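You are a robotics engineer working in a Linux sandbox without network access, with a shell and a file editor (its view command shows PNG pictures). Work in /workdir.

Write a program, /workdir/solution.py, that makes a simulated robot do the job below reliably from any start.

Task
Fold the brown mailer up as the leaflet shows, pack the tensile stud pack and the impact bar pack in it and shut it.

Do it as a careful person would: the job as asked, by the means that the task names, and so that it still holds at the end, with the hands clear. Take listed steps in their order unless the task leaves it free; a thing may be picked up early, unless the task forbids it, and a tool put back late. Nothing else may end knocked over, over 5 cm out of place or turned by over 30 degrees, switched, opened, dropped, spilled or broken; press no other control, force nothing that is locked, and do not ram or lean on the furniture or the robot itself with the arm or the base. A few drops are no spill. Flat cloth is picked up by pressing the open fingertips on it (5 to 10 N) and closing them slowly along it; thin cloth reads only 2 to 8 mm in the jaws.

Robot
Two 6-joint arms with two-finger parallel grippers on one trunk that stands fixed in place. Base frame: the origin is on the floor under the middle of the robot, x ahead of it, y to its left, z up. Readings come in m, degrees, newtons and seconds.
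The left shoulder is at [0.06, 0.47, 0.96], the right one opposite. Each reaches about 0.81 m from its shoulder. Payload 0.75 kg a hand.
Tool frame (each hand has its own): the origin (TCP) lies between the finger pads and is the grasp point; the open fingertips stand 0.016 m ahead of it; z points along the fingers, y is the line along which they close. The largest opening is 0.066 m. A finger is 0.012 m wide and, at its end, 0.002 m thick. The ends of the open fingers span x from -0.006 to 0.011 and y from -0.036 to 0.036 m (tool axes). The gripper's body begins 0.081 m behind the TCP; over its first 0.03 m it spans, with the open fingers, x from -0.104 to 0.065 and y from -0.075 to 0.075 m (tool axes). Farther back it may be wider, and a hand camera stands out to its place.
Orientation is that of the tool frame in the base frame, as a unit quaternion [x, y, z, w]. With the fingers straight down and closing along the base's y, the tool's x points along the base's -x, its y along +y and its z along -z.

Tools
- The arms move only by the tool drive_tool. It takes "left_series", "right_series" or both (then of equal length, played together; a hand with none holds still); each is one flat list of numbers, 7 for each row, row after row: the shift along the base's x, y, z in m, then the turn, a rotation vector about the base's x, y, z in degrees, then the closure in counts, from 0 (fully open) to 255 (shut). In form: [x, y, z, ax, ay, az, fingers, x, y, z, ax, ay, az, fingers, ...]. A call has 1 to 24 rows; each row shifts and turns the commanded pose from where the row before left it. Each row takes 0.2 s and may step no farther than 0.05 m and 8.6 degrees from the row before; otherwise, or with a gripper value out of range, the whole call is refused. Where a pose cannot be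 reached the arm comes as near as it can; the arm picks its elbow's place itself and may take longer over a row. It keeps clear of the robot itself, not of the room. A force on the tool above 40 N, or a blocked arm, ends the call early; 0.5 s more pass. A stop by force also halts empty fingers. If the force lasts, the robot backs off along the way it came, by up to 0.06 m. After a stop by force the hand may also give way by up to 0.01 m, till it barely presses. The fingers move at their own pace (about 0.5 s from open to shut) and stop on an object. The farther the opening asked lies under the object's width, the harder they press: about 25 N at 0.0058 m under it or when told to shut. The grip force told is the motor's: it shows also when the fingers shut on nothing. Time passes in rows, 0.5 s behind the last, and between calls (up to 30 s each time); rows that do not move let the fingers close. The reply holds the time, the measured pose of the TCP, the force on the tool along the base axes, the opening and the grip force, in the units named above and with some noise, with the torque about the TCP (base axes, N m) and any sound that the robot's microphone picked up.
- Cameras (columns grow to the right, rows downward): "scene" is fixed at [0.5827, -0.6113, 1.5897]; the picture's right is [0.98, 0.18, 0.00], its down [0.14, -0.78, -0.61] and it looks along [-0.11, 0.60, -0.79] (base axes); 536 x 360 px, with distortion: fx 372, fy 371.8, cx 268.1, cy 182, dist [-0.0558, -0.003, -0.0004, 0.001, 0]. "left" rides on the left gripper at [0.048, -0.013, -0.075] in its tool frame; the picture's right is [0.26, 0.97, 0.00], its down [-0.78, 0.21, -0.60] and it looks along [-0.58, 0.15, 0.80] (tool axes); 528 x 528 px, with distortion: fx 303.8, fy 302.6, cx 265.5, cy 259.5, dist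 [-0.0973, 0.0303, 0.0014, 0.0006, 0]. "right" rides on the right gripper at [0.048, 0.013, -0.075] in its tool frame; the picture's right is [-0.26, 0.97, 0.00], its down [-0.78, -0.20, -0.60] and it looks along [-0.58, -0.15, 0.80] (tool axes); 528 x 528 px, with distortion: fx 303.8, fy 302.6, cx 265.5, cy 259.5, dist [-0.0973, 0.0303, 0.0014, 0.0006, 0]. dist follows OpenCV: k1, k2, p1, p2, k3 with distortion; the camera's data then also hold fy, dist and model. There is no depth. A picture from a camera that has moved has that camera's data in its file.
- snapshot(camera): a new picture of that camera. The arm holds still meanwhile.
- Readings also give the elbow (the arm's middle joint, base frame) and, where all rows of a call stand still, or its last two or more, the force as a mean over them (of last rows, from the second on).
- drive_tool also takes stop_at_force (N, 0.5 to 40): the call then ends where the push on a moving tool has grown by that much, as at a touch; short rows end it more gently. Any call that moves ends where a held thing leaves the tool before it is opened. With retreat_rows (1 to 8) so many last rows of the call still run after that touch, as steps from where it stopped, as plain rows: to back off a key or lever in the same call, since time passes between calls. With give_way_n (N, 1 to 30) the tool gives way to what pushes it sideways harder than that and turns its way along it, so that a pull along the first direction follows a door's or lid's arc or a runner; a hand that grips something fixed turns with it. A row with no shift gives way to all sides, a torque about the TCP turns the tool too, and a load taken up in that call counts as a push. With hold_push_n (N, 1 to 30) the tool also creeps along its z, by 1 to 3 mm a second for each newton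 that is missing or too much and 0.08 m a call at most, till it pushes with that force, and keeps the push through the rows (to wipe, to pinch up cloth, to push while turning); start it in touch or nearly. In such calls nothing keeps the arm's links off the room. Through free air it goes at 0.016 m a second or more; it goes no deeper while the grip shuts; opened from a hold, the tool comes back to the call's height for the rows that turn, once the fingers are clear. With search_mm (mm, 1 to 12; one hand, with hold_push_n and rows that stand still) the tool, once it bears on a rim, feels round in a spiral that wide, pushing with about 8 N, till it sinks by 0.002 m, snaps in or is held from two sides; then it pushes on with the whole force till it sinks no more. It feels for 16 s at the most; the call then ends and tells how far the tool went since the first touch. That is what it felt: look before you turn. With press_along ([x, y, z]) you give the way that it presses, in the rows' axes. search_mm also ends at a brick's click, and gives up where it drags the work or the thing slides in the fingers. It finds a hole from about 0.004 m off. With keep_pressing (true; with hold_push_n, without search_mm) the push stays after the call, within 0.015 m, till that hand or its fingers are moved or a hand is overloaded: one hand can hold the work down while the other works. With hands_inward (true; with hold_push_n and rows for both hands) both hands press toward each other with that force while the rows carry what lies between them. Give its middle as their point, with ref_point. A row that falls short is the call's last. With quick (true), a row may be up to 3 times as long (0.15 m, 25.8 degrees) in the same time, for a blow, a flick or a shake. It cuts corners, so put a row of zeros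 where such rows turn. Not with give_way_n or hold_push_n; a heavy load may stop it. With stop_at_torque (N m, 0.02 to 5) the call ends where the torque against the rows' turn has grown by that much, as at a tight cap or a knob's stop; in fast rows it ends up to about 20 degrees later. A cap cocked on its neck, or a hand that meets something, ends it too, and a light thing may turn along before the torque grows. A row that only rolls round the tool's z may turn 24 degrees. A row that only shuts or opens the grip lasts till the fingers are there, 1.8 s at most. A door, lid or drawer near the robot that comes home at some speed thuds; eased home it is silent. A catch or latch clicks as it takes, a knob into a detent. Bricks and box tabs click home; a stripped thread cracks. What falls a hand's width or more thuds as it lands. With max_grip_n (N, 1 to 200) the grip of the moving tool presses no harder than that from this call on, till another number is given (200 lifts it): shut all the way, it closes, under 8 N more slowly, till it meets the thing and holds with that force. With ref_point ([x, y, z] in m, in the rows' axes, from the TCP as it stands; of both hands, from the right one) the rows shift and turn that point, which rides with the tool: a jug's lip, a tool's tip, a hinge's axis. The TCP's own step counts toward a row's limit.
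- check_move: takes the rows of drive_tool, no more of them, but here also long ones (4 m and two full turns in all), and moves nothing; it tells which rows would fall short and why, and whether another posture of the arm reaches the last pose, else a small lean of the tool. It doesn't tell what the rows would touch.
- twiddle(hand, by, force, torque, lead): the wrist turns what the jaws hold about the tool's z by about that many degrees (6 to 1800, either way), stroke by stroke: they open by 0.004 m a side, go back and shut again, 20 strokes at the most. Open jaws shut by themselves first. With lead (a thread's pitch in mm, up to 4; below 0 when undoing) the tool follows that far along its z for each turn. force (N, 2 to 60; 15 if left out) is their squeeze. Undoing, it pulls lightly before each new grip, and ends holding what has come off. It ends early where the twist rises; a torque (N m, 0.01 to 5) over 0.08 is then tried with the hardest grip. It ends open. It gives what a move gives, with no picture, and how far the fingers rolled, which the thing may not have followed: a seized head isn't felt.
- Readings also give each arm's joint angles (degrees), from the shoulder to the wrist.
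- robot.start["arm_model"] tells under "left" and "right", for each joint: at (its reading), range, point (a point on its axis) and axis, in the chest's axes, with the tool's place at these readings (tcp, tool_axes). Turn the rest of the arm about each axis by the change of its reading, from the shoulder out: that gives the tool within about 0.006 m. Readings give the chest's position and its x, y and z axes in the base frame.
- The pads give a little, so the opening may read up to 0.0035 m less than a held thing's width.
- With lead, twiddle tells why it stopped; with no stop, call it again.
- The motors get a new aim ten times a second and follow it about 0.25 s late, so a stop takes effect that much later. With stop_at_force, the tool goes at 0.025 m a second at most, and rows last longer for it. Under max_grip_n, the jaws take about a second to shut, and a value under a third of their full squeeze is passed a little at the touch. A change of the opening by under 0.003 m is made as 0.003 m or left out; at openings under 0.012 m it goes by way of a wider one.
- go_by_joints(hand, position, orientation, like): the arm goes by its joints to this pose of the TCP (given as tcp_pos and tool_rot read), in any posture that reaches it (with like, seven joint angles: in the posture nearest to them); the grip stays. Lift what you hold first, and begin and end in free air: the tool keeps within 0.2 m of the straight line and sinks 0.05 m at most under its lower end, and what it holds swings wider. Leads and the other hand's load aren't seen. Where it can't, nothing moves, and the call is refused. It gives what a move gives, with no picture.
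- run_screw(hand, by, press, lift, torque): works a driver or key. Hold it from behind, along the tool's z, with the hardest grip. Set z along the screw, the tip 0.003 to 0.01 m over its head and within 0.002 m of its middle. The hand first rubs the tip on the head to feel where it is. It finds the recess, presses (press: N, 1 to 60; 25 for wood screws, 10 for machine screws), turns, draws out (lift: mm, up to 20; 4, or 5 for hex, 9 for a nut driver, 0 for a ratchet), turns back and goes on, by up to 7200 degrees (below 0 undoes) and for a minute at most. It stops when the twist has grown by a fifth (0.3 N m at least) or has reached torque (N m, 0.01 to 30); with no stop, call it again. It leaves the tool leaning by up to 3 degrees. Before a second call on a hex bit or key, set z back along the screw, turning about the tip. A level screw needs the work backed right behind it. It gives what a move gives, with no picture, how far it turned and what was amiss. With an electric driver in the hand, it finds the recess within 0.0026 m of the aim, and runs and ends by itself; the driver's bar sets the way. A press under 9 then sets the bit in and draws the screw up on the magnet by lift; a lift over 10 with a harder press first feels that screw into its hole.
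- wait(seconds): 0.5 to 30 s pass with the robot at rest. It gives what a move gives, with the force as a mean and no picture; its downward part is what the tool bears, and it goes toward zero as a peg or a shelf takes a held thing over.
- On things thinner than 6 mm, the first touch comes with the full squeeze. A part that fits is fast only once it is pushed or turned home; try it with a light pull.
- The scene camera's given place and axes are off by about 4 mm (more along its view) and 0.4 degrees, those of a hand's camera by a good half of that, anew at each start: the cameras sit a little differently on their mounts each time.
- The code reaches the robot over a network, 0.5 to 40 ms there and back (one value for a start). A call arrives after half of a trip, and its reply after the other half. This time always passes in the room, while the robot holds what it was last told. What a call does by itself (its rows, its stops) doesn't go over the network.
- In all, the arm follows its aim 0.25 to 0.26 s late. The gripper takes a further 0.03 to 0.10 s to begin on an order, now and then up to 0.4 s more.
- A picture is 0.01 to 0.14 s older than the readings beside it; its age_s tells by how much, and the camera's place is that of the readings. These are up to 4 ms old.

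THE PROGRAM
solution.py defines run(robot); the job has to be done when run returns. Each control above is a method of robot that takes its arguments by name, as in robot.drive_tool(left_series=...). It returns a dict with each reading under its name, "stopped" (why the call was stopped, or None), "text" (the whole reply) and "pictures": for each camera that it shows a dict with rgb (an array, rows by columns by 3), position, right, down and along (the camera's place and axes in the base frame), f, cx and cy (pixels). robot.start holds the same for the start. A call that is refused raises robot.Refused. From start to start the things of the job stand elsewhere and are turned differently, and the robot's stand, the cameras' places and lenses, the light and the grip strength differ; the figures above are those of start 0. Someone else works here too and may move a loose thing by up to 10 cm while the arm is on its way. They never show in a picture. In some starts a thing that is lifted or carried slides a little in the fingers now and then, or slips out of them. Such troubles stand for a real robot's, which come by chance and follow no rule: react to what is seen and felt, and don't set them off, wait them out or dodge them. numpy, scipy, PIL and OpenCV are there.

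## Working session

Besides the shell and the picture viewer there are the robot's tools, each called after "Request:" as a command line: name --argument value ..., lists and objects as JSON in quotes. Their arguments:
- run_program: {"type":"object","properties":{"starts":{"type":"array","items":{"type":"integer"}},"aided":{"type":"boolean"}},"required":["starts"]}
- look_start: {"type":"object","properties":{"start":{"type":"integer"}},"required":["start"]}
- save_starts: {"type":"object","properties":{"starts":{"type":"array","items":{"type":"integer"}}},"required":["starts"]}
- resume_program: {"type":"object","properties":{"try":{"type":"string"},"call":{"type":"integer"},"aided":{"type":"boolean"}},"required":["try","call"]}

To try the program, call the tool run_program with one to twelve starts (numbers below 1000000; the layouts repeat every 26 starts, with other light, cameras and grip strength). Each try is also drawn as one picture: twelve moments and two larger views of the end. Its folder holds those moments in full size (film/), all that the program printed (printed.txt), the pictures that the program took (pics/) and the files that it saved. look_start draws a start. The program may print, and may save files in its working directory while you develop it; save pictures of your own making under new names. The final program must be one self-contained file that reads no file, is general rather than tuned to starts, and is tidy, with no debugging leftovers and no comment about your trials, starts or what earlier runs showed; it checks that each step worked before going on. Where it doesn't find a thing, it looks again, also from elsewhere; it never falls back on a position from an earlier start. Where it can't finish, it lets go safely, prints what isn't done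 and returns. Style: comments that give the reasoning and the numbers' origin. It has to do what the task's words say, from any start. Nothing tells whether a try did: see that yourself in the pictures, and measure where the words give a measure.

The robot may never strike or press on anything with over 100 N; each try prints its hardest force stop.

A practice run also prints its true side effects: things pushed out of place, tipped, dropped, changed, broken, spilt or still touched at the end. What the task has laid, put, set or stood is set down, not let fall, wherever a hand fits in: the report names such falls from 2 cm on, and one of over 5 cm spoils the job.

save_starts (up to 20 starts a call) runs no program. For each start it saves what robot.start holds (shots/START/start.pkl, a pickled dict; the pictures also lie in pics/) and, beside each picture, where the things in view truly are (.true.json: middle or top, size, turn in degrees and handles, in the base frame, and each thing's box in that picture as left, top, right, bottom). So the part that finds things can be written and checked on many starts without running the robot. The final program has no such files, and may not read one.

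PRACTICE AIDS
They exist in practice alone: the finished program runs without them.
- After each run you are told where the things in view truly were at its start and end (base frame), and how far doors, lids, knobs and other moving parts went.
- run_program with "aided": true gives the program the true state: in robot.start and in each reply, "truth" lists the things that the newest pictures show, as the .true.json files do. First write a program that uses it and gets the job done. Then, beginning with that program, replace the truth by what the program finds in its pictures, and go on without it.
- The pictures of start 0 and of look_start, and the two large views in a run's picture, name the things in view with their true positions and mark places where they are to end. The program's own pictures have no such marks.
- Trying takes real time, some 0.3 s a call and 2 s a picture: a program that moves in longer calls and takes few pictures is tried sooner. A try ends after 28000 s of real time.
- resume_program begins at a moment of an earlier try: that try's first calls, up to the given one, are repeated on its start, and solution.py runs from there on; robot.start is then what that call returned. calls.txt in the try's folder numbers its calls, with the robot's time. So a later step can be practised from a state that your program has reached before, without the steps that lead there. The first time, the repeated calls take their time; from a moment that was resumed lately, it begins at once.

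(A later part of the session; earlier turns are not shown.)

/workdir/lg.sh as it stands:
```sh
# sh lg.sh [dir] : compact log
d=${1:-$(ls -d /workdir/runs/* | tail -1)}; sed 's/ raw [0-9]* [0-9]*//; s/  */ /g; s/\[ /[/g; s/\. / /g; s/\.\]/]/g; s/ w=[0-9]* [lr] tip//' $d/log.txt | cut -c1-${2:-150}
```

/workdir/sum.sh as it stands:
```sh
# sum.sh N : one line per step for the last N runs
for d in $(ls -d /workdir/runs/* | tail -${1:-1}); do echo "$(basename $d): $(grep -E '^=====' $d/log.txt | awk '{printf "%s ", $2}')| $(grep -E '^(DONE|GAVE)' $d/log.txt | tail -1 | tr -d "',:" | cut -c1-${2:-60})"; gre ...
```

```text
truly, at the end (base frame, m): brown mailer middle [0.341, 0.109, 0.741], turned -94.0 degrees; tensile stud pack middle [0.593, -0.306, 0.748], turned 40.0 degrees; brown mailer inside top [0.345, 0.109, 0.743], turned -94.0 degrees; impact bar pack middle [0.544, -0.214, 0.756], turned 26.0 degrees; brown mailer left lid wing middle [0.468, 0.208, 0.846], turned to 1.3 degrees (shut 90.0, open 0.0); brown mailer right lid wing middle [0.453, -0.009, 0.845], turned to -1.4 degrees (shut 90.0, open 0.0); brown mailer right inner wall middle [0.327, -0.084, 0.742], turned to -0.0 degrees (shut 90.0, open 0.0); brown mailer right front ear middle [0.291, 0.019, 0.776], turned to 92.7 degrees (shut 90.0, open 0.0); brown mailer right back ear middle [0.38, 0.011, 0.778], turned to 89.3 degrees (shut 90.0, open 0.0); brown mailer right wall top middle [0.329, -0.051, 0.742], turned to 0.2 degrees (shut 90.0, open 0.0); brown mailer right outer wall middle [0.332, -0.019, 0.742], turned to 0.0 degrees (shut 90.0, open 0.0); brown mailer left back ear middle [0.427, 0.225, 0.766], turned to -11.9 degrees (shut 90.0, open 0.0); brown mailer left front ear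 middle [0.278, 0.236, 0.768], turned to -7.2 degrees (shut 90.0, open 0.0); brown mailer tuck flap middle [0.512, 0.096, 0.912], turned to 0.8 degrees (shut 90.0, open 0.0); brown mailer left inner wall middle [0.356, 0.302, 0.742], turned to -0.0 degrees (shut 90.0, open 0.0); brown mailer left wall top middle [0.353, 0.269, 0.742], turned to 0.1 degrees (shut 90.0, open 0.0)
truly, parts that move: brown mailer right inner wall turns from 90 (shut) to 0 (open) degrees: 0 at the start, 0 to 0 on the way, -0 at the end; brown mailer right wall top turns from 90 (shut) to 0 (open) degrees: 0 at the start, 0 to 0.2 on the way, 0.2 at the end; brown mailer right front ear turns from 90 (shut) to 0 (open) degrees: -0 at the start, -21.8 to 155 on the way, 92.7 at the end; brown mailer front wall turns from 90 (shut) to 0 (open) degrees: 0 at the start, 0 to 144.6 on the way, 73.5 at the end; brown mailer right outer wall turns from 90 (shut) to 0 (open) degrees: 0 at the start, 0 to 0.4 on the way, 0 at the end; brown mailer left outer wall turns from 90 (shut) to 0 (open) degrees: 0 at the start, 0 to 0.7 on the way, 0.5 at the end; brown mailer back wall turns from 90 (shut) to 0 (open) degrees: -0 at the start, -0 to 146.3 on the way, 69.5 at the end; brown mailer left front ear turns from 90 (shut) to 0 (open) degrees: -0 at the start, -21.8 to -0 on the way, -7.2 at the end

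start 42: the program ran to its end; ended at 1508 s after 824 calls; force stops 0; side effects: none; picture: runs/092_start42/film.png
truly, at the start (base frame, m): brown mailer middle [0.27, 0.146, 0.741], turned -34.0 degrees; tensile stud pack middle [0.482, -0.089, 0.756], turned 135.0 degrees; brown mailer inside top [0.272, 0.15, 0.743], turned -34.0 degrees; impact bar pack middle [0.55, -0.02, 0.756], turned 135.0 degrees; brown mailer right front ear middle [0.32, 0.003, 0.741], turned to -0.0 degrees (shut 90.0, open 0.0); brown mailer right inner wall middle [0.43, 0.038, 0.741], turned to 0.0 degrees (shut 90.0, open 0.0); brown mailer right wall top middle [0.403, 0.056, 0.741], turned to 0.0 degrees (shut 90.0, open 0.0); brown mailer lid middle [0.371, 0.295, 0.741], turned to -0.0 degrees (shut 90.0, open 0.0); brown mailer right outer wall middle [0.376, 0.074, 0.741], turned to 0.0 degrees (shut 90.0, open 0.0); brown mailer right lid wing middle [0.462, 0.235, 0.741], turned to 0.0 degrees (shut 90.0, open 0.0); dispatch board middle [0.516, -0.055, 0.744], turned 135.0 degrees; brown mailer tuck flap middle [0.419, 0.366, 0.741], turned to -0.0 degrees (shut 90.0, open 0.0); brown mailer back wall middle [0.321, 0.222, 0.741], turned to -0.0 degrees (shut 90.0, open 0.0); brown mailer right back ear middle [0.421, 0.152, 0.741], turned to 0.0 degrees (shut 90.0, open 0.0); brown mailer front wall middle [0.219, 0.071, 0.741], turned to 0.0 degrees (shut 90.0, open 0.0); brown mailer left lid wing middle [0.282, 0.358, 0.741], turned to 0.0 degrees (shut 90.0, open 0.0)
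truly, at the end (base frame, m): brown mailer middle [0.321, 0.138, 0.791], turned -104.0 degrees; tensile stud pack middle [0.562, -0.199, 0.748], turned -122.0 degrees; brown mailer inside top [0.325, 0.137, 0.789], turned -104.0 degrees; impact bar pack middle [0.617, -0.241, 0.748], turned -120.0 degrees; brown mailer right wall top middle [0.328, -0.002, 0.82], turned to 38.2 degrees (shut 90.0, open 0.0); brown mailer right inner wall middle [0.345, 0.021, 0.828], turned to 69.1 degrees (shut 90.0, open 0.0); brown mailer right front ear middle [0.301, 0.045, 0.838], turned to 88.6 degrees (shut 90.0, open 0.0); brown mailer right outer wall middle [0.311, 0.021, 0.804], turned to 52.1 degrees (shut 90.0, open 0.0); brown mailer left front ear middle [0.348, 0.23, 0.839], turned to 87.2 degrees (shut 90.0, open 0.0); brown mailer right back ear middle [0.347, 0.033, 0.777], turned to 87.5 degrees (shut 90.0, open 0.0); brown mailer front wall middle [0.308, 0.141, 0.86], turned to 85.1 degrees (shut 90.0, open 0.0); brown mailer right lid wing middle [0.441, -0.004, 0.758], turned to -1.3 degrees (shut 90.0, open 0.0); brown mailer left outer wall middle [0.354, 0.262, 0.792], turned to 1.1 degrees (shut 90.0, open 0.0); brown mailer left wall top middle [0.362, 0.294, 0.793], turned to 1.0 degrees (shut 90.0, open 0.0); brown mailer left inner wall middle [0.372, 0.325, 0.794], turned to 1.1 degrees (shut 90.0, open 0.0); brown mailer left back ear middle [0.394, 0.218, 0.778], turned to 89.6 degrees (shut 90.0, open 0.0)
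truly, parts that move: brown mailer right front ear turns from 90 (shut) to 0 (open) degrees: -0 at the start, -21.2 to 148.2 on the way, 88.6 at the end; brown mailer right inner wall turns from 90 (shut) to 0 (open) degrees: 0 at the start, -0.1 to 118.9 on the way, 69.1 at the end; brown mailer right wall top turns from 90 (shut) to 0 (open) degrees: 0 at the start, -0.1 to 69.2 on the way, 38.2 at the end; brown mailer lid turns from 90 (shut) to 0 (open) degrees: -0 at the start, -53.7 to 45 on the way, -28.1 at the end; brown mailer right outer wall turns from 90 (shut) to 0 (open) degrees: 0 at the start, -2.7 to 90.4 on the way, 52.1 at the end; brown mailer right lid wing turns from 90 (shut) to 0 (open) degrees: 0 at the start, -2.7 to 0 on the way, -1.3 at the end; brown mailer tuck flap turns from 90 (shut) to 0 (open) degrees: -0 at the start, -0.3 to 0.9 on the way, -0.2 at the end; brown mailer back wall turns from 90 (shut) to 0 (open) degrees: -0 at the start, -0 to 149.6 on the way, 77.6 at the end

start 45: the program ran to its end; ended at 1401 s after 779 calls; force stops 1, the hardest at 40 N; side effects: none; picture: runs/092_start45/film.png
truly, at the start (base frame, m): brown mailer middle [0.299, 0.062, 0.741], turned -43.0 degrees; tensile stud pack middle [0.626, -0.254, 0.756], turned -167.0 degrees; brown mailer inside top [0.302, 0.065, 0.743], turned -43.0 degrees; impact bar pack middle [0.604, -0.16, 0.756], turned -167.0 degrees; brown mailer front wall middle [0.238, -0.005, 0.741], turned to 0.0 degrees (shut 90.0, open 0.0); brown mailer back wall middle [0.361, 0.129, 0.741], turned to -0.0 degrees (shut 90.0, open 0.0); brown mailer left outer wall middle [0.206, 0.149, 0.741], turned to 0.0 degrees (shut 90.0, open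 0.0); brown mailer left front ear middle [0.149, 0.079, 0.741], turned to -0.0 degrees (shut 90.0, open 0.0); brown mailer left back ear middle [0.271, 0.211, 0.741], turned to 0.0 degrees (shut 90.0, open 0.0); brown mailer left wall top middle [0.182, 0.171, 0.741], turned to 0.0 degrees (shut 90.0, open 0.0); brown mailer right outer wall middle [0.393, -0.025, 0.741], turned to 0.0 degrees (shut 90.0, open 0.0); brown mailer right front ear middle [0.328, -0.087, 0.741], turned to -0.0 degrees (shut 90.0, open 0.0); brown mailer left inner wall middle [0.158, 0.193, 0.741], turned to 0.0 degrees (shut 90.0, open 0.0); brown mailer right back ear middle [0.45, 0.045, 0.741], turned to 0.0 degrees (shut 90.0, open 0.0); brown mailer right wall top middle [0.417, -0.047, 0.741], turned to 0.0 degrees (shut 90.0, open 0.0); brown mailer lid middle [0.422, 0.194, 0.741], turned to -0.0 degrees (shut 90.0, open 0.0)
truly, at the end (base frame, m): brown mailer middle [0.316, 0.048, 0.797], turned -91.0 degrees; tensile stud pack middle [0.626, -0.254, 0.756], turned -167.0 degrees; impact bar pack middle [0.604, -0.16, 0.756], turned -167.0 degrees; brown mailer right wall top middle [0.359, -0.088, 0.818], turned to 37.1 degrees (shut 90.0, open 0.0); brown mailer left front ear middle [0.329, 0.146, 0.844], turned to 82.0 degrees (shut 90.0, open 0.0); brown mailer right front ear middle [0.326, -0.048, 0.843], turned to 89.5 degrees (shut 90.0, open 0.0); brown mailer right inner wall middle [0.372, -0.061, 0.824], turned to 69.2 degrees (shut 90.0, open 0.0); brown mailer right outer wall middle [0.335, -0.069, 0.807], turned to 51.7 degrees (shut 90.0, open 0.0); brown mailer left inner wall middle [0.321, 0.241, 0.799], turned to 1.2 degrees (shut 90.0, open 0.0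); brown mailer left wall top middle [0.319, 0.208, 0.798], turned to 1.1 degrees (shut 90.0, open 0.0); brown mailer left outer wall middle [0.318, 0.176, 0.798], turned to 1.3 degrees (shut 90.0, open 0.0); brown mailer right back ear middle [0.36, -0.05, 0.775], turned to 85.5 degrees (shut 90.0, open 0.0); brown mailer front wall middle [0.315, 0.047, 0.867], turned to 85.5 degrees (shut 90.0, open 0.0); brown mailer left back ear middle [0.363, 0.141, 0.776], turned to 92.3 degrees (shut 90.0, open 0.0); brown mailer right lid wing middle [0.458, -0.063, 0.751], turned to -1.2 degrees (shut 90.0, open 0.0); brown mailer left lid wing middle [0.461, 0.155, 0.753], turned to 1.1 degrees (shut 90.0, open 0.0)
truly, parts that move: brown mailer front wall turns from 90 (shut) to 0 (open) degrees: 0 at the start, 0 to 145 on the way, 85.5 at the end; brown mailer back wall turns from 90 (shut) to 0 (open) degrees: -0 at the start, -0 to 147.1 on the way, 80.7 at the end; brown mailer left outer wall turns from 90 (shut) to 0 (open) degrees: 0 at the start, 0 to 5.2 on the way, 1.3 at the end; brown mailer left front ear turns from 90 (shut) to 0 (open) degrees: -0 at the start, -23.4 to 158.2 on the way, 82 at the end; brown mailer left back ear turns from 90 (shut) to 0 (open) degrees: 0 at the start, -28 to 155.2 on the way, 92.3 at the end; brown mailer left wall top turns from 90 (shut) to 0 (open) degrees: 0 at the start, -0.1 to 2.2 on the way, 1.1 at the end; brown mailer right outer wall turns from 90 (shut) to 0 (open) degrees: 0 at the start, 0 to 91.6 on the way, 51.7 at the end; brown mailer right front ear turns from 90 (shut) to 0 (open) degrees: -0 at the start, -23.4 to 154 on the way, 89.5 at the end

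start 48: the program ran to its end; ended at 347 s after 209 calls; force stops 0; side effects: none; picture: runs/092_start48/film.png
truly, at the start (base frame, m): brown mailer middle [0.355, 0.045, 0.741], turned -29.0 degrees; tensile stud pack middle [0.683, -0.151, 0.756], turned -78.0 degrees; brown mailer inside top [0.357, 0.049, 0.743], turned -29.0 degrees; impact bar pack middle [0.589, -0.17, 0.756], turned -78.0 degrees; brown mailer back wall middle [0.399, 0.125, 0.741], turned to -0.0 degrees (shut 90.0, open 0.0); brown mailer left back ear middle [0.292, 0.183, 0.741], turned to 0.0 degrees (shut 90.0, open 0.0); brown mailer left outer wall middle [0.243, 0.108, 0.741], turned to 0.0 degrees (shut 90.0, open 0.0); brown mailer left wall top middle [0.214, 0.124, 0.741], turned to 0.0 degrees (shut 90.0, open 0.0); brown mailer lid middle [0.443, 0.203, 0.741], turned to -0.0 degrees (shut 90.0, open 0.0); brown mailer left lid wing middle [0.349, 0.257, 0.741], turned to 0.0 degrees (shut 90.0, open 0.0); brown mailer left inner wall middle [0.186, 0.14, 0.741], turned to 0.0 degrees (shut 90.0, open 0.0); brown mailer front wall middle [0.31, -0.034, 0.741], turned to 0.0 degrees (shut 90.0, open 0.0); brown mailer left front ear middle [0.204, 0.027, 0.741], turned to -0.0 degrees (shut 90.0, open 0.0); brown mailer right back ear middle [0.505, 0.064, 0.741], turned to 0.0 degrees (shut 90.0, open 0.0); brown mailer right outer wall middle [0.466, -0.017, 0.741], turned to 0.0 degrees (shut 90.0, open 0.0); brown mailer right lid wing middle [0.538, 0.151, 0.741], turned to 0.0 degrees (shut 90.0, open 0.0)
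truly, at the end (base frame, m): brown mailer middle [0.355, 0.045, 0.742], turned -29.0 degrees; tensile stud pack middle [0.625, -0.218, 0.756], turned -140.0 degrees; brown mailer inside top [0.357, 0.049, 0.743], turned -29.0 degrees; impact bar pack middle [0.561, -0.157, 0.756], turned -110.0 degrees; brown mailer right front ear middle [0.418, -0.093, 0.741], turned to -0.0 degrees (shut 90.0, open 0.0); brown mailer front wall middle [0.31, -0.034, 0.741], turned to 0.0 degrees (shut 90.0, open 0.0); brown mailer left lid wing middle [0.349, 0.257, 0.741], turned to 0.0 degrees (shut 90.0, open 0.0); brown mailer right outer wall middle [0.466, -0.017, 0.742], turned to -0.0 degrees (shut 90.0, open 0.0); brown mailer lid middle [0.443, 0.203, 0.741], turned to 0.0 degrees (shut 90.0, open 0.0); brown mailer left back ear middle [0.292, 0.183, 0.742], turned to 0.0 degrees (shut 90.0, open 0.0); brown mailer right wall top middle [0.495, -0.033, 0.742], turned to 0.0 degrees (shut 90.0, open 0.0); brown mailer tuck flap middle [0.485, 0.278, 0.741], turned to 0.0 degrees (shut 90.0, open 0.0); brown mailer right inner wall middle [0.523, -0.049, 0.741], turned to 0.0 degrees (shut 90.0, open 0.0); brown mailer back wall middle [0.399, 0.125, 0.742], turned to -0.0 degrees (shut 90.0, open 0.0); brown mailer left front ear middle [0.204, 0.027, 0.741], turned to -0.0 degrees (shut 90.0, open 0.0); brown mailer left outer wall middle [0.243, 0.108, 0.742], turned to -0.0 degrees (shut 90.0, open 0.0)
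truly, parts that move: brown mailer back wall turns from 90 (shut) to 0 (open) degrees: -0 at the start, -0 to -0 on the way, -0 at the end; brown mailer left back ear turns from 90 (shut) to 0 (open) degrees: 0 at the start, 0 to 0 on the way, 0 at the end; brown mailer left outer wall turns from 90 (shut) to 0 (open) degrees: 0 at the start, 0 to 0 on the way, -0 at the end; brown mailer left wall top turns from 90 (shut) to 0 (open) degrees: 0 at the start, 0 to 0 on the way, -0 at the end; brown mailer lid turns from 90 (shut) to 0 (open) degrees: -0 at the start, -0 to -0 on the way, 0 at the end; brown mailer left lid wing turns from 90 (shut) to 0 (open) degrees: 0 at the start, 0 to 0 on the way, 0 at the end; brown mailer left inner wall turns from 90 (shut) to 0 (open) degrees: 0 at the start, 0 to 0 on the way, -0 at the end; brown mailer front wall turns from 90 (shut) to 0 (open) degrees: 0 at the start, 0 to 0 on the way, 0 at the end

start 50: the program ran to its end; ended at 340 s after 216 calls; force stops 0; side effects: none; picture: runs/092_start50/film.png
truly, at the start (base frame, m): brown mailer middle [0.301, 0.231, 0.741], turned -28.0 degrees; tensile stud pack middle [0.555, 0.028, 0.756], turned -26.0 degrees; brown mailer inside top [0.303, 0.234, 0.743], turned -28.0 degrees; impact bar pack middle [0.512, -0.058, 0.756], turned -26.0 degrees; brown mailer back wall middle [0.344, 0.311, 0.741], turned to -0.0 degrees (shut 90.0, open 0.0); brown mailer right back ear middle [0.451, 0.253, 0.741], turned to 0.0 degrees (shut 90.0, open 0.0); brown mailer right outer wall middle [0.414, 0.171, 0.741], turned to 0.0 degrees (shut 90.0, open 0.0); brown mailer front wall middle [0.259, 0.151, 0.741], turned to 0.0 degrees (shut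 90.0, open 0.0); brown mailer left back ear middle [0.235, 0.367, 0.741], turned to 0.0 degrees (shut 90.0, open 0.0); brown mailer left outer wall middle [0.188, 0.291, 0.741], turned to 0.0 degrees (shut 90.0, open 0.0); brown mailer lid middle [0.386, 0.39, 0.741], turned to -0.0 degrees (shut 90.0, open 0.0); brown mailer right wall top middle [0.443, 0.155, 0.741], turned to 0.0 degrees (shut 90.0, open 0.0); brown mailer right front ear middle [0.367, 0.094, 0.741], turned to -0.0 degrees (shut 90.0, open 0.0); brown mailer right lid wing middle [0.483, 0.34, 0.741], turned to 0.0 degrees (shut 90.0, open 0.0); brown mailer left front ear middle [0.151, 0.209, 0.741], turned to -0.0 degrees (shut 90.0, open 0.0); brown mailer left lid wing middle [0.291, 0.442, 0.741], turned to 0.0 degrees (shut 90.0, open 0.0)
truly, at the end (base frame, m): brown mailer middle [0.301, 0.231, 0.741], turned -28.0 degrees; tensile stud pack middle [0.599, -0.237, 0.748], turned 60.0 degrees; brown mailer inside top [0.303, 0.234, 0.743], turned -28.0 degrees; impact bar pack middle [0.54, -0.173, 0.748], turned 0.0 degrees; brown mailer right front ear middle [0.367, 0.094, 0.741], turned to -0.0 degrees (shut 90.0, open 0.0); brown mailer front wall middle [0.259, 0.151, 0.741], turned to 0.0 degrees (shut 90.0, open 0.0); brown mailer back wall middle [0.344, 0.311, 0.741], turned to -0.0 degrees (shut 90.0, open 0.0); brown mailer right outer wall middle [0.414, 0.171, 0.741], turned to 0.0 degrees (shut 90.0, open 0.0); brown mailer right wall top middle [0.443, 0.155, 0.741], turned to 0.0 degrees (shut 90.0, open 0.0); brown mailer right inner wall middle [0.472, 0.14, 0.741], turned to 0.0 degrees (shut 90.0, open 0.0); brown mailer lid middle [0.386, 0.39, 0.741], turned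 to -0.0 degrees (shut 90.0, open 0.0); brown mailer right back ear middle [0.451, 0.253, 0.741], turned to 0.0 degrees (shut 90.0, open 0.0); brown mailer left back ear middle [0.235, 0.367, 0.741], turned to 0.0 degrees (shut 90.0, open 0.0); dispatch board middle [0.534, -0.014, 0.744], turned -26.0 degrees; brown mailer right lid wing middle [0.483, 0.34, 0.741], turned to 0.0 degrees (shut 90.0, open 0.0); brown mailer left outer wall middle [0.188, 0.291, 0.741], turned to 0.0 degrees (shut 90.0, open 0.0)
truly, parts that move: brown mailer back wall turns from 90 (shut) to 0 (open) degrees: -0 at the start, -0 to -0 on the way, -0 at the end; brown mailer right back ear turns from 90 (shut) to 0 (open) degrees: 0 at the start, 0 to 0 on the way, 0 at the end; brown mailer right outer wall turns from 90 (shut) to 0 (open) degrees: 0 at the start, 0 to 0 on the way, 0 at the end; brown mailer front wall turns from 90 (shut) to 0 (open) degrees: 0 at the start, 0 to 0 on the way, 0 at the end; brown mailer left back ear turns from 90 (shut) to 0 (open) degrees: 0 at the start, 0 to 0 on the way, 0 at the end; brown mailer left outer wall turns from 90 (shut) to 0 (open) degrees: 0 at the start, 0 to 0 on the way, 0 at the end; brown mailer lid turns from 90 (shut) to 0 (open) degrees: -0 at the start, -0 to -0 on the way, -0 at the end; brown mailer right wall top turns from 90 (shut) to 0 (open) degrees: 0 at the start, 0 to 0 on the way, 0 at the end
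```

```bash
cd /workdir; sh sum.sh 10; grep -c RESCUE $(ls -d runs/* | tail -10 | sed 's/$/\/log.txt/')
```

```text
092_start26: ready ready loosen loosen back front front earsR earsR earsL sideR sideR sideR sideR | GAVE UP sideR {front 88 back 73 outerR 52 topR 38 lid -20 in
    FAILED position shift glance need
    FAILED <lambda> raise_front press glance need
    FAILED position move_box glance need
    FAILED position move_box glance need
    FAILED position move_box glance need
    FAILED position move_box glance need
    STOPPED main job step need
092_start29: ready ready loosen loosen loosen loosen | GAVE UP loosen {back 0 front 0 lid 0}
    FAILED <lambda> loosen_front until need
    STOP 260 stopped in row 5 (right hand): the force on the tool passed its limit at 40 N (the readings are from after the stop); the commanded pose is n
    FAILED <lambda> loosen_front until pry pry to go go drive
    STOP 290 stopped in row 5 (right hand): the force on the tool passed its limit at 40 N (the readings are from after the stop); the commanded pose is n
    FAILED <lambda> loosen_front until pry pry to go go drive
    STOP 321 stopped in row 3 (left hand): the force on the tool passed its limit at 40 N (the readings are from after the stop); the commanded pose is no
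    FAILED <lambda> loosen_front until pry pry go go drive
    STOPPED main job step need
092_start31: ready ready ready loosen back front earsR earsL sideR sideR sideR sideR | GAVE UP sideR {lid -16 back 79 innerR 67 topR 45 outerR 30 f
    FAILED <lambda> fetch carry need
    FAILED <lambda> fetch carry need
    STOP 576 stopped in row 4 (left hand): the held thing left the tool; the commanded pose is now the measured one
    STOP 626 stopped in row 14 (right hand): the force on the tool passed its limit at 40 N (the readings are from after the stop); the commanded pose is 
    FAILED <lambda> roll_side follow go go drive
    STOPPED main job step need
092_start33: ready ready loosen loosen loosen loosen | GAVE UP loosen {back 0 front 0 lid 0}
    FAILED <lambda> loosen_front until need
    FAILED <lambda> loosen_front press glance need
    FAILED <lambda> loosen_front press glance need
    STOP 247 stopped in row 3 (left hand): the force on the tool passed its limit at 40 N (the readings are from after the stop); the commanded pose is no
    FAILED <lambda> loosen_front until pry pry go go drive
    STOPPED main job step need
092_start38: ready ready loosen back front earsR earsL sideR sideR sideR sideR | GAVE UP sideR {innerR 70 back 76 topR 36 front 85 outerR 52 
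    FAILED position move_box glance need
    FAILED position move_box glance need
    FAILED position move_box glance need
    STOPPED main job step need
092_start39: ready ready loosen loosen back front earsR earsL earsL earsL earsL | GAVE UP earsL {front 74 back 70 fearL -7 bearL -12 lid -17}
    STOP 185 stopped in row 3 (left hand): the force on the tool passed its limit at 40 N (the readings are from after the stop); the commanded pose is no
    FAILED <lambda> loosen_front until pry pry go go drive
    FAILED <lambda> fold_ears hold plan plan
    FAILED <lambda> fold_ears hold plan plan
    FAILED <lambda> fold_ears hold plan plan
    FAILED <lambda> fold_ears hold plan plan
    STOPPED main job step need
092_start42: ready ready loosen loosen loosen back front earsR earsR earsR earsR earsL sideR sideR sideR sideR | GAVE UP sideR {innerR 69 topR 38 lid -28 outerR 52 back 78 f
    FAILED <lambda> loosen_front until need
    FAILED <lambda> loosen_front until need
    STOP 410 stopped in row 1 (right hand): the held thing left the tool; the commanded pose is now the measured one
    FAILED position move_box glance need
    FAILED position move_box glance need
    FAILED position move_box glance need
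    STOPPED main job step need
092_start45: ready ready loosen loosen loosen loosen back front earsR earsL sideR sideR sideR sideR | GAVE UP sideR {front 86 back 81 outerR 52 topR 37 lid -21 in
    FAILED <lambda> loosen_front until need
    FAILED <lambda> loosen_front until need
    STOP 296 stopped in row 3 (left hand): the force on the tool passed its limit at 40 N (the readings are from after the stop); the commanded pose is no
    FAILED <lambda> loosen_front until pry pry go go drive
    FAILED position move_box glance need
    FAILED position move_box glance need
    FAILED position move_box glance need
    STOPPED main job step need
092_start48: ready ready loosen loosen loosen loosen | GAVE UP loosen {back 0 lid 0 front 0}
    FAILED <lambda> loosen_front press glance need
    FAILED <lambda> loosen_front press glance need
    FAILED <lambda> loosen_front press glance need
    FAILED <lambda> loosen_front press glance need
    STOPPED main job step need
092_start50: ready ready loosen loosen loosen loosen | GAVE UP loosen {back 0 front 0 lid 0}
    FAILED position shift glance need
    FAILED position shift glance need
    FAILED position shift glance need
    FAILED position shift glance need
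    STOPPED main job step need
runs/092_start26/log.txt:18
runs/092_start29/log.txt:8
runs/092_start31/log.txt:6
runs/092_start33/log.txt:10
runs/092_start38/log.txt:4
runs/092_start39/log.txt:8
runs/092_start42/log.txt:5
runs/092_start45/log.txt:4
runs/092_start48/log.txt:16
runs/092_start50/log.txt:8
```

```bash
cd /workdir; for n in 26 29 31 33 38 39 42 45 48 50; do echo "== $n"; grep -E '^(views|cal|   left|   right)' runs/092_start$n/log.txt | cut -c1-140; grep -E ' look ' runs/092_start$n/log.txt | head -2 | cut -c1-200; done
```

```text
== 26
views 18 unmoved 0.98 [-0.02 -0.07]
cal [1.  2.1 2.1] [343.5 116.8 742. ] -65.8 [-4.5  1.8  0.6]
   left [-1.1 -0.3  0.1  2.6  1.8 -4.4] [0.5 2.6 0.2] [-0.2  0.2  0. ]
   right [-0.4  0.   0.1  2.4 -0.  -3. ] [-0.6 -2.6 -0.3] [ 0.1 -0.2  0. ]
89 look 0.93 743 err [-3.2 -4. ] 0.2 {}
141 look 0.94 752 err [-3.7 -3.7] 0.3 {}
== 29
views 18 unmoved 0.99 [-0.1  -0.03]
cal [1.1 1.6 1.9] [342.7 185.2 740.8] -46.3 [-3.3  3.2 -0.6]
   left [ 0.8  0.1  0.5 -2.4 -0.   0.8] [-1.4  0.9 -0.1] [ 0.3 -0.3  0. ]
   right [-0.5 -0.1  0.5  2.3  0.1 -1.3] [ 1.2 -0.8  0.1] [0.2 0.1 0. ]
84 look 0.93 755 err [-4.5 -0.3] -0.3 {}
179 look 0.94 716 err [-3.7 -0.1] 0.4 {}
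== 31
views 18 unmoved 0.94 [ 0.02 -0.23]
cal [1.  2.  2.1] [301.1 164.2 742. ] -46.4 [-2.9  0.2  0.6]
   left [ 0.4 -0.1 -0.2 -1.6  1.5 -1.2] [ 0.2 -1.6 -0.2] [0.1 0.1 0. ]
   right [ 0.7  0.2 -0.3 -2.2  1.3  2.3] [-0.2  1.7  0.1] [0.  0.2 0. ]
92 look 0.92 613 err [-2.2 -2.2] 0.7 {}
144 look 0.93 667 err [-2.3 -2.1] 0.5 {}
== 33
views 17 unmoved 0.98 [ 0.08 -0.09]
cal [0.8 2.1 3.5] [293.2 139.4 740.9] -22.8 [-4.8  1.4 -0.5]
   left [ 0.   0.2  0.2 -0.7  1.3  1.4] [-0.2 -0.4 -0.4] [-0.  -0.2  0. ]
   right [-0.1  0.3  0.1  0.6  0.6  1.1] [0.1 0.6 0.4] [ 0.1 -0.3  0. ]
81 look 0.92 672 err [-5.  -0.8] 0.2 {}
142 look 0.93 416 err [-5.3  0.5] 0.1 {'front': (0, -1)}
== 38
views 18 unmoved 0.73 [0.05 0.15]
cal [0.9 1.4 1.9] [276.3  60.8 742.2] -38.1 [ 0.3 -1.2  0.8]
   left [ 0.4  0.2  0.1 -0.1 -1.2 -0.3] [-1.2 -0.1  0.4] [-0.  -0.3  0. ]
   right [-0.3 -0.2 -0.4 -0.3  2.1 -1.5] [ 0.9  0.6 -0.5] [0.  0.3 0. ]
83 look 0.93 651 err [ 0.7 -0.8] -0.1 {}
144 look 0.92 371 err [ 1.4 -0.9] -0.1 {'front': (6, -1)}
== 39
views 18 unmoved 0.96 [0.01 0.04]
cal [1.2 2.  2.2] [285.4  97.2 742.1] -67.7 [2.4 2.2 0.7]
   left [-0.1 -0.2 -0.2 -1.1  0.5  1.4] [ 0.6 -0.3 -0.2] [-0.   0.4  0. ]
   right [ 0.5  0.4 -0.5 -0.4 -1.6 -0.5] [-0.6  0.3  0.2] [0.1 0.2 0. ]
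87 look 0.94 731 err [-1.2  2.9] 0.3 {}
147 look 0.92 649 err [-0.   2.9] 0.6 {}
== 42
views 18 unmoved 0.94 [ 0.07 -0.06]
cal [0.9 1.4 1.5] [271.1 146.5 741.5] -34.0 [1.1 0.5 0.1]
   left [ 0.3 -0.2  0.1 -1.2 -0.4  3.1] [-0.2 -0.8 -0.3] [-0.   0.2  0. ]
   right [ 0.1  0.5  0.2 -0.4 -0.7 -1.7] [0.1 0.7 0.3] [-0.  -0.4  0. ]
85 look 0.96 666 err [0.6 1. ] -0.0 {}
186 look 0.93 411 err [1.2 1.3] -0.1 {'front': (0, 0)}
== 45
views 18 unmoved 1.00 [-0.    0.19]
cal [0.9 1.8 2.5] [301.4  63.  742.3] -42.6 [2.4 1.  0.9]
   left [-0.9 -0.1 -0.2  2.4  0.4  2.7] [ 0.6  2.3 -0.3] [-0.2  0.1  0. ]
   right [-0.2 -0.3 -0.2  1.8 -1.1 -4.5] [-0.7 -2.3  0.2] [0.  0.3 0. ]
95 look 0.93 590 err [0.8 2.3] 0.4 {}
135 look 0.91 333 err [1.3 2.7] 0.5 {'front': (0, 0)}
== 48
views 18 unmoved 0.99 [0.02 0.07]
cal [1.1 1.4 1.5] [348.5  43.3 741.3] -29.6 [-6.5 -1.7 -0.1]
   left [-0.   0.1  0.3  1.   0.9  0.7] [-0.3 -0.  -0.6] [-0.2 -0.4  0. ]
   right [-0.2  0.6  0.2 -0.5  2.6  1.5] [0.2 0.2 0.6] [-0.1 -0.6  0. ]
85 look 0.94 764 err [-5.3 -4.7] -0.6 {}
163 look 0.95 823 err [-5.3 -4.9] -0.6 {'front': (0, 1)}
== 50
views 18 unmoved 1.00 [ 0.1  -0.14]
cal [1.4 2.3 2.5] [307.6 229.1 741.9] -28.4 [ 6.6 -1.9  0.5]
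   left [ 2.   0.4 -0.7 -4.8 -1.7  6.7] [-1.  -2.9 -0.6] [ 0.2 -0.   0. ]
   right [ 0.5 -0.2  0.3 -3.1 -0.1 -0.1] [0.9 2.6 0.6] [-0.1  0.2  0. ]
83 look 0.95 636 err [6.1 1.3] -0.4 {}
177 look 0.95 676 err [6.1 1.7] -0.6 {}
```

```bash
cd /workdir; sh lg.sh runs/092_start48 210 | grep -v "see \|held" | tail -32
```

```text
move in tensile stud pack 29 {'finger': 4, 'body': 0} [373 51 751] -85
DONE ready ten {'back': 0, 'lid': 0, 'front': 0}
MARK loosen call 149 t 272
===== loosen 0
front pry 1 40 [40 40 3] mat y -220.0 29
153 glance 0.92 272 297 [-5.2 -4.1] -0.7
FAILED line 1135, in <lambda> line 582, in loosen_front line 526, in press line 823, in glance line 662, in need
163 look 0.95 823 err [-5.3 -4.9] -0.6 {'front': (0, 1)}
RESCUE [] True
MARK loosen call 163 t 292
===== loosen 1
front pry 1 40 [40 40 3] mat y -220.0 29
168 glance 0.94 498 529 [-5 -4.7] -0.6
FAILED line 1135, in <lambda> line 582, in loosen_front line 526, in press line 823, in glance line 662, in need
178 look 0.94 817 err [-5.4 -5.1] -0.6 {'front': (0, 0)}
RESCUE [] True
MARK loosen call 178 t 310
===== loosen 2
front pry 1 40 [40 40 3] mat y -220.0 29
185 glance 0.94 499 531 [-5.2 -4.5] -0.6
FAILED line 1135, in <lambda> line 582, in loosen_front line 526, in press line 823, in glance line 662, in need
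195 look 0.94 821 err [-5.3 -4.8] -0.6 {'front': (0, 0)}
RESCUE [] True
MARK loosen call 195 t 330
===== loosen 3
front pry 1 40 [40 40 3] mat y -220.0 29
199 glance 0.95 503 531 [-5.1 -4.6] -0.6
FAILED line 1135, in <lambda> line 582, in loosen_front line 526, in press line 823, in glance line 662, in need
209 look 0.94 823 err [-5.3 -4.7] -0.6 {'front': (0, 0)}
RESCUE [] True
GAVE UP loosen {'back': 0, 'lid': 0, 'front': 0}
STOPPED line 1150, in main line 1142, in job line 1132, in step line 662, in need
```

```bash
cd /workdir; ls; wc -l dev/*.py; cat b.sh lg.sh sum.sh
```

```text
__pycache__
b.sh
crop.sh
dev
ed.py
last.sh
lg.sh
mont.py
old
pics
runs
shots
solution.py
start0
sum.sh
view
   151 dev/bot.py
    22 dev/cal1.py
    38 dev/cal2.py
    29 dev/cal3.py
    21 dev/col.py
    56 dev/dry.py
    20 dev/e1.py
    16 dev/e10.py
    23 dev/e11.py
    25 dev/e12.py
    25 dev/e13.py
    34 dev/e14.py
    26 dev/e15.py
    12 dev/e16.py
    15 dev/e17.py
    11 dev/e18.py
     5 dev/e19.py
    14 dev/e2.py
     3 dev/e20.py
    15 dev/e21.py
    14 dev/e22.py
     3 dev/e23.py
    13 dev/e24.py
     5 dev/e25.py
     7 dev/e26.py
    14 dev/e3.py
     5 dev/e30.py
     8 dev/e31.py
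    15 dev/e32.py
    10 dev/e33.py
     5 dev/e34.py
    14 dev/e35.py
     9 dev/e36.py
    10 dev/e37.py
    11 dev/e38.py
     3 dev/e39.py
    14 dev/e4.py
     9 dev/e40.py
    12 dev/e41.py
    17 dev/e42.py
    13 dev/e43.py
     5 dev/e44.py
    17 dev/e45.py
     2 dev/e46.py
    14 dev/e47.py
    17 dev/e48.py
    11 dev/e5.py
     2 dev/e50.py
    15 dev/e51.py
     2 dev/e52.py
     4 dev/e53.py
     2 dev/e54.py
     2 dev/e55.py
    12 dev/e6.py
    17 dev/e7.py
    22 dev/e8.py
    30 dev/e9.py
    82 dev/geo.py
    13 dev/handview.py
    21 dev/id1.py
     9 dev/id2.py
    18 dev/id3.py
    23 dev/id4.py
    28 dev/id5.py
   111 dev/job.py
    42 dev/lib0.py
    78 dev/look.py
    14 dev/maps.py
    15 dev/maps2.py
    31 dev/maps3.py
    19 dev/off.py
   299 dev/ops.py
    63 dev/outline.py
   119 dev/packs.py
    69 dev/plan.py
   135 dev/plan2.py
   135 dev/prim.py
   130 dev/see.py
    43 dev/stage.py
    10 dev/util.py
  2453 total
cd /workdir/dev; cat geo.py bot.py plan2.py ops.py see.py look.py packs.py stage.py job.py $1.py > /workdir/solution.py
# sh lg.sh [dir] : compact log
d=${1:-$(ls -d /workdir/runs/* | tail -1)}; sed 's/ raw [0-9]* [0-9]*//; s/  */ /g; s/\[ /[/g; s/\. / /g; s/\.\]/]/g; s/ w=[0-9]* [lr] tip//' $d/log.txt | cut -c1-${2:-150}
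# sum.sh N : one line per step for the last N runs
for d in $(ls -d /workdir/runs/* | tail -${1:-1}); do echo "$(basename $d): $(grep -E '^=====' $d/log.txt | awk '{printf "%s ", $2}')| $(grep -E '^(DONE|GAVE)' $d/log.txt | tail -1 | tr -d "',:" | cut -c1-${2:-60})"; grep -E '^(STOP|FAILED)' $d/log.txt | sed 's/File "[^"]*", //g; s/[^ ]*solution.py", //g; s/line [0-9]*, in //g' | cut -c1-150 | sed 's/^/    /'; done
```

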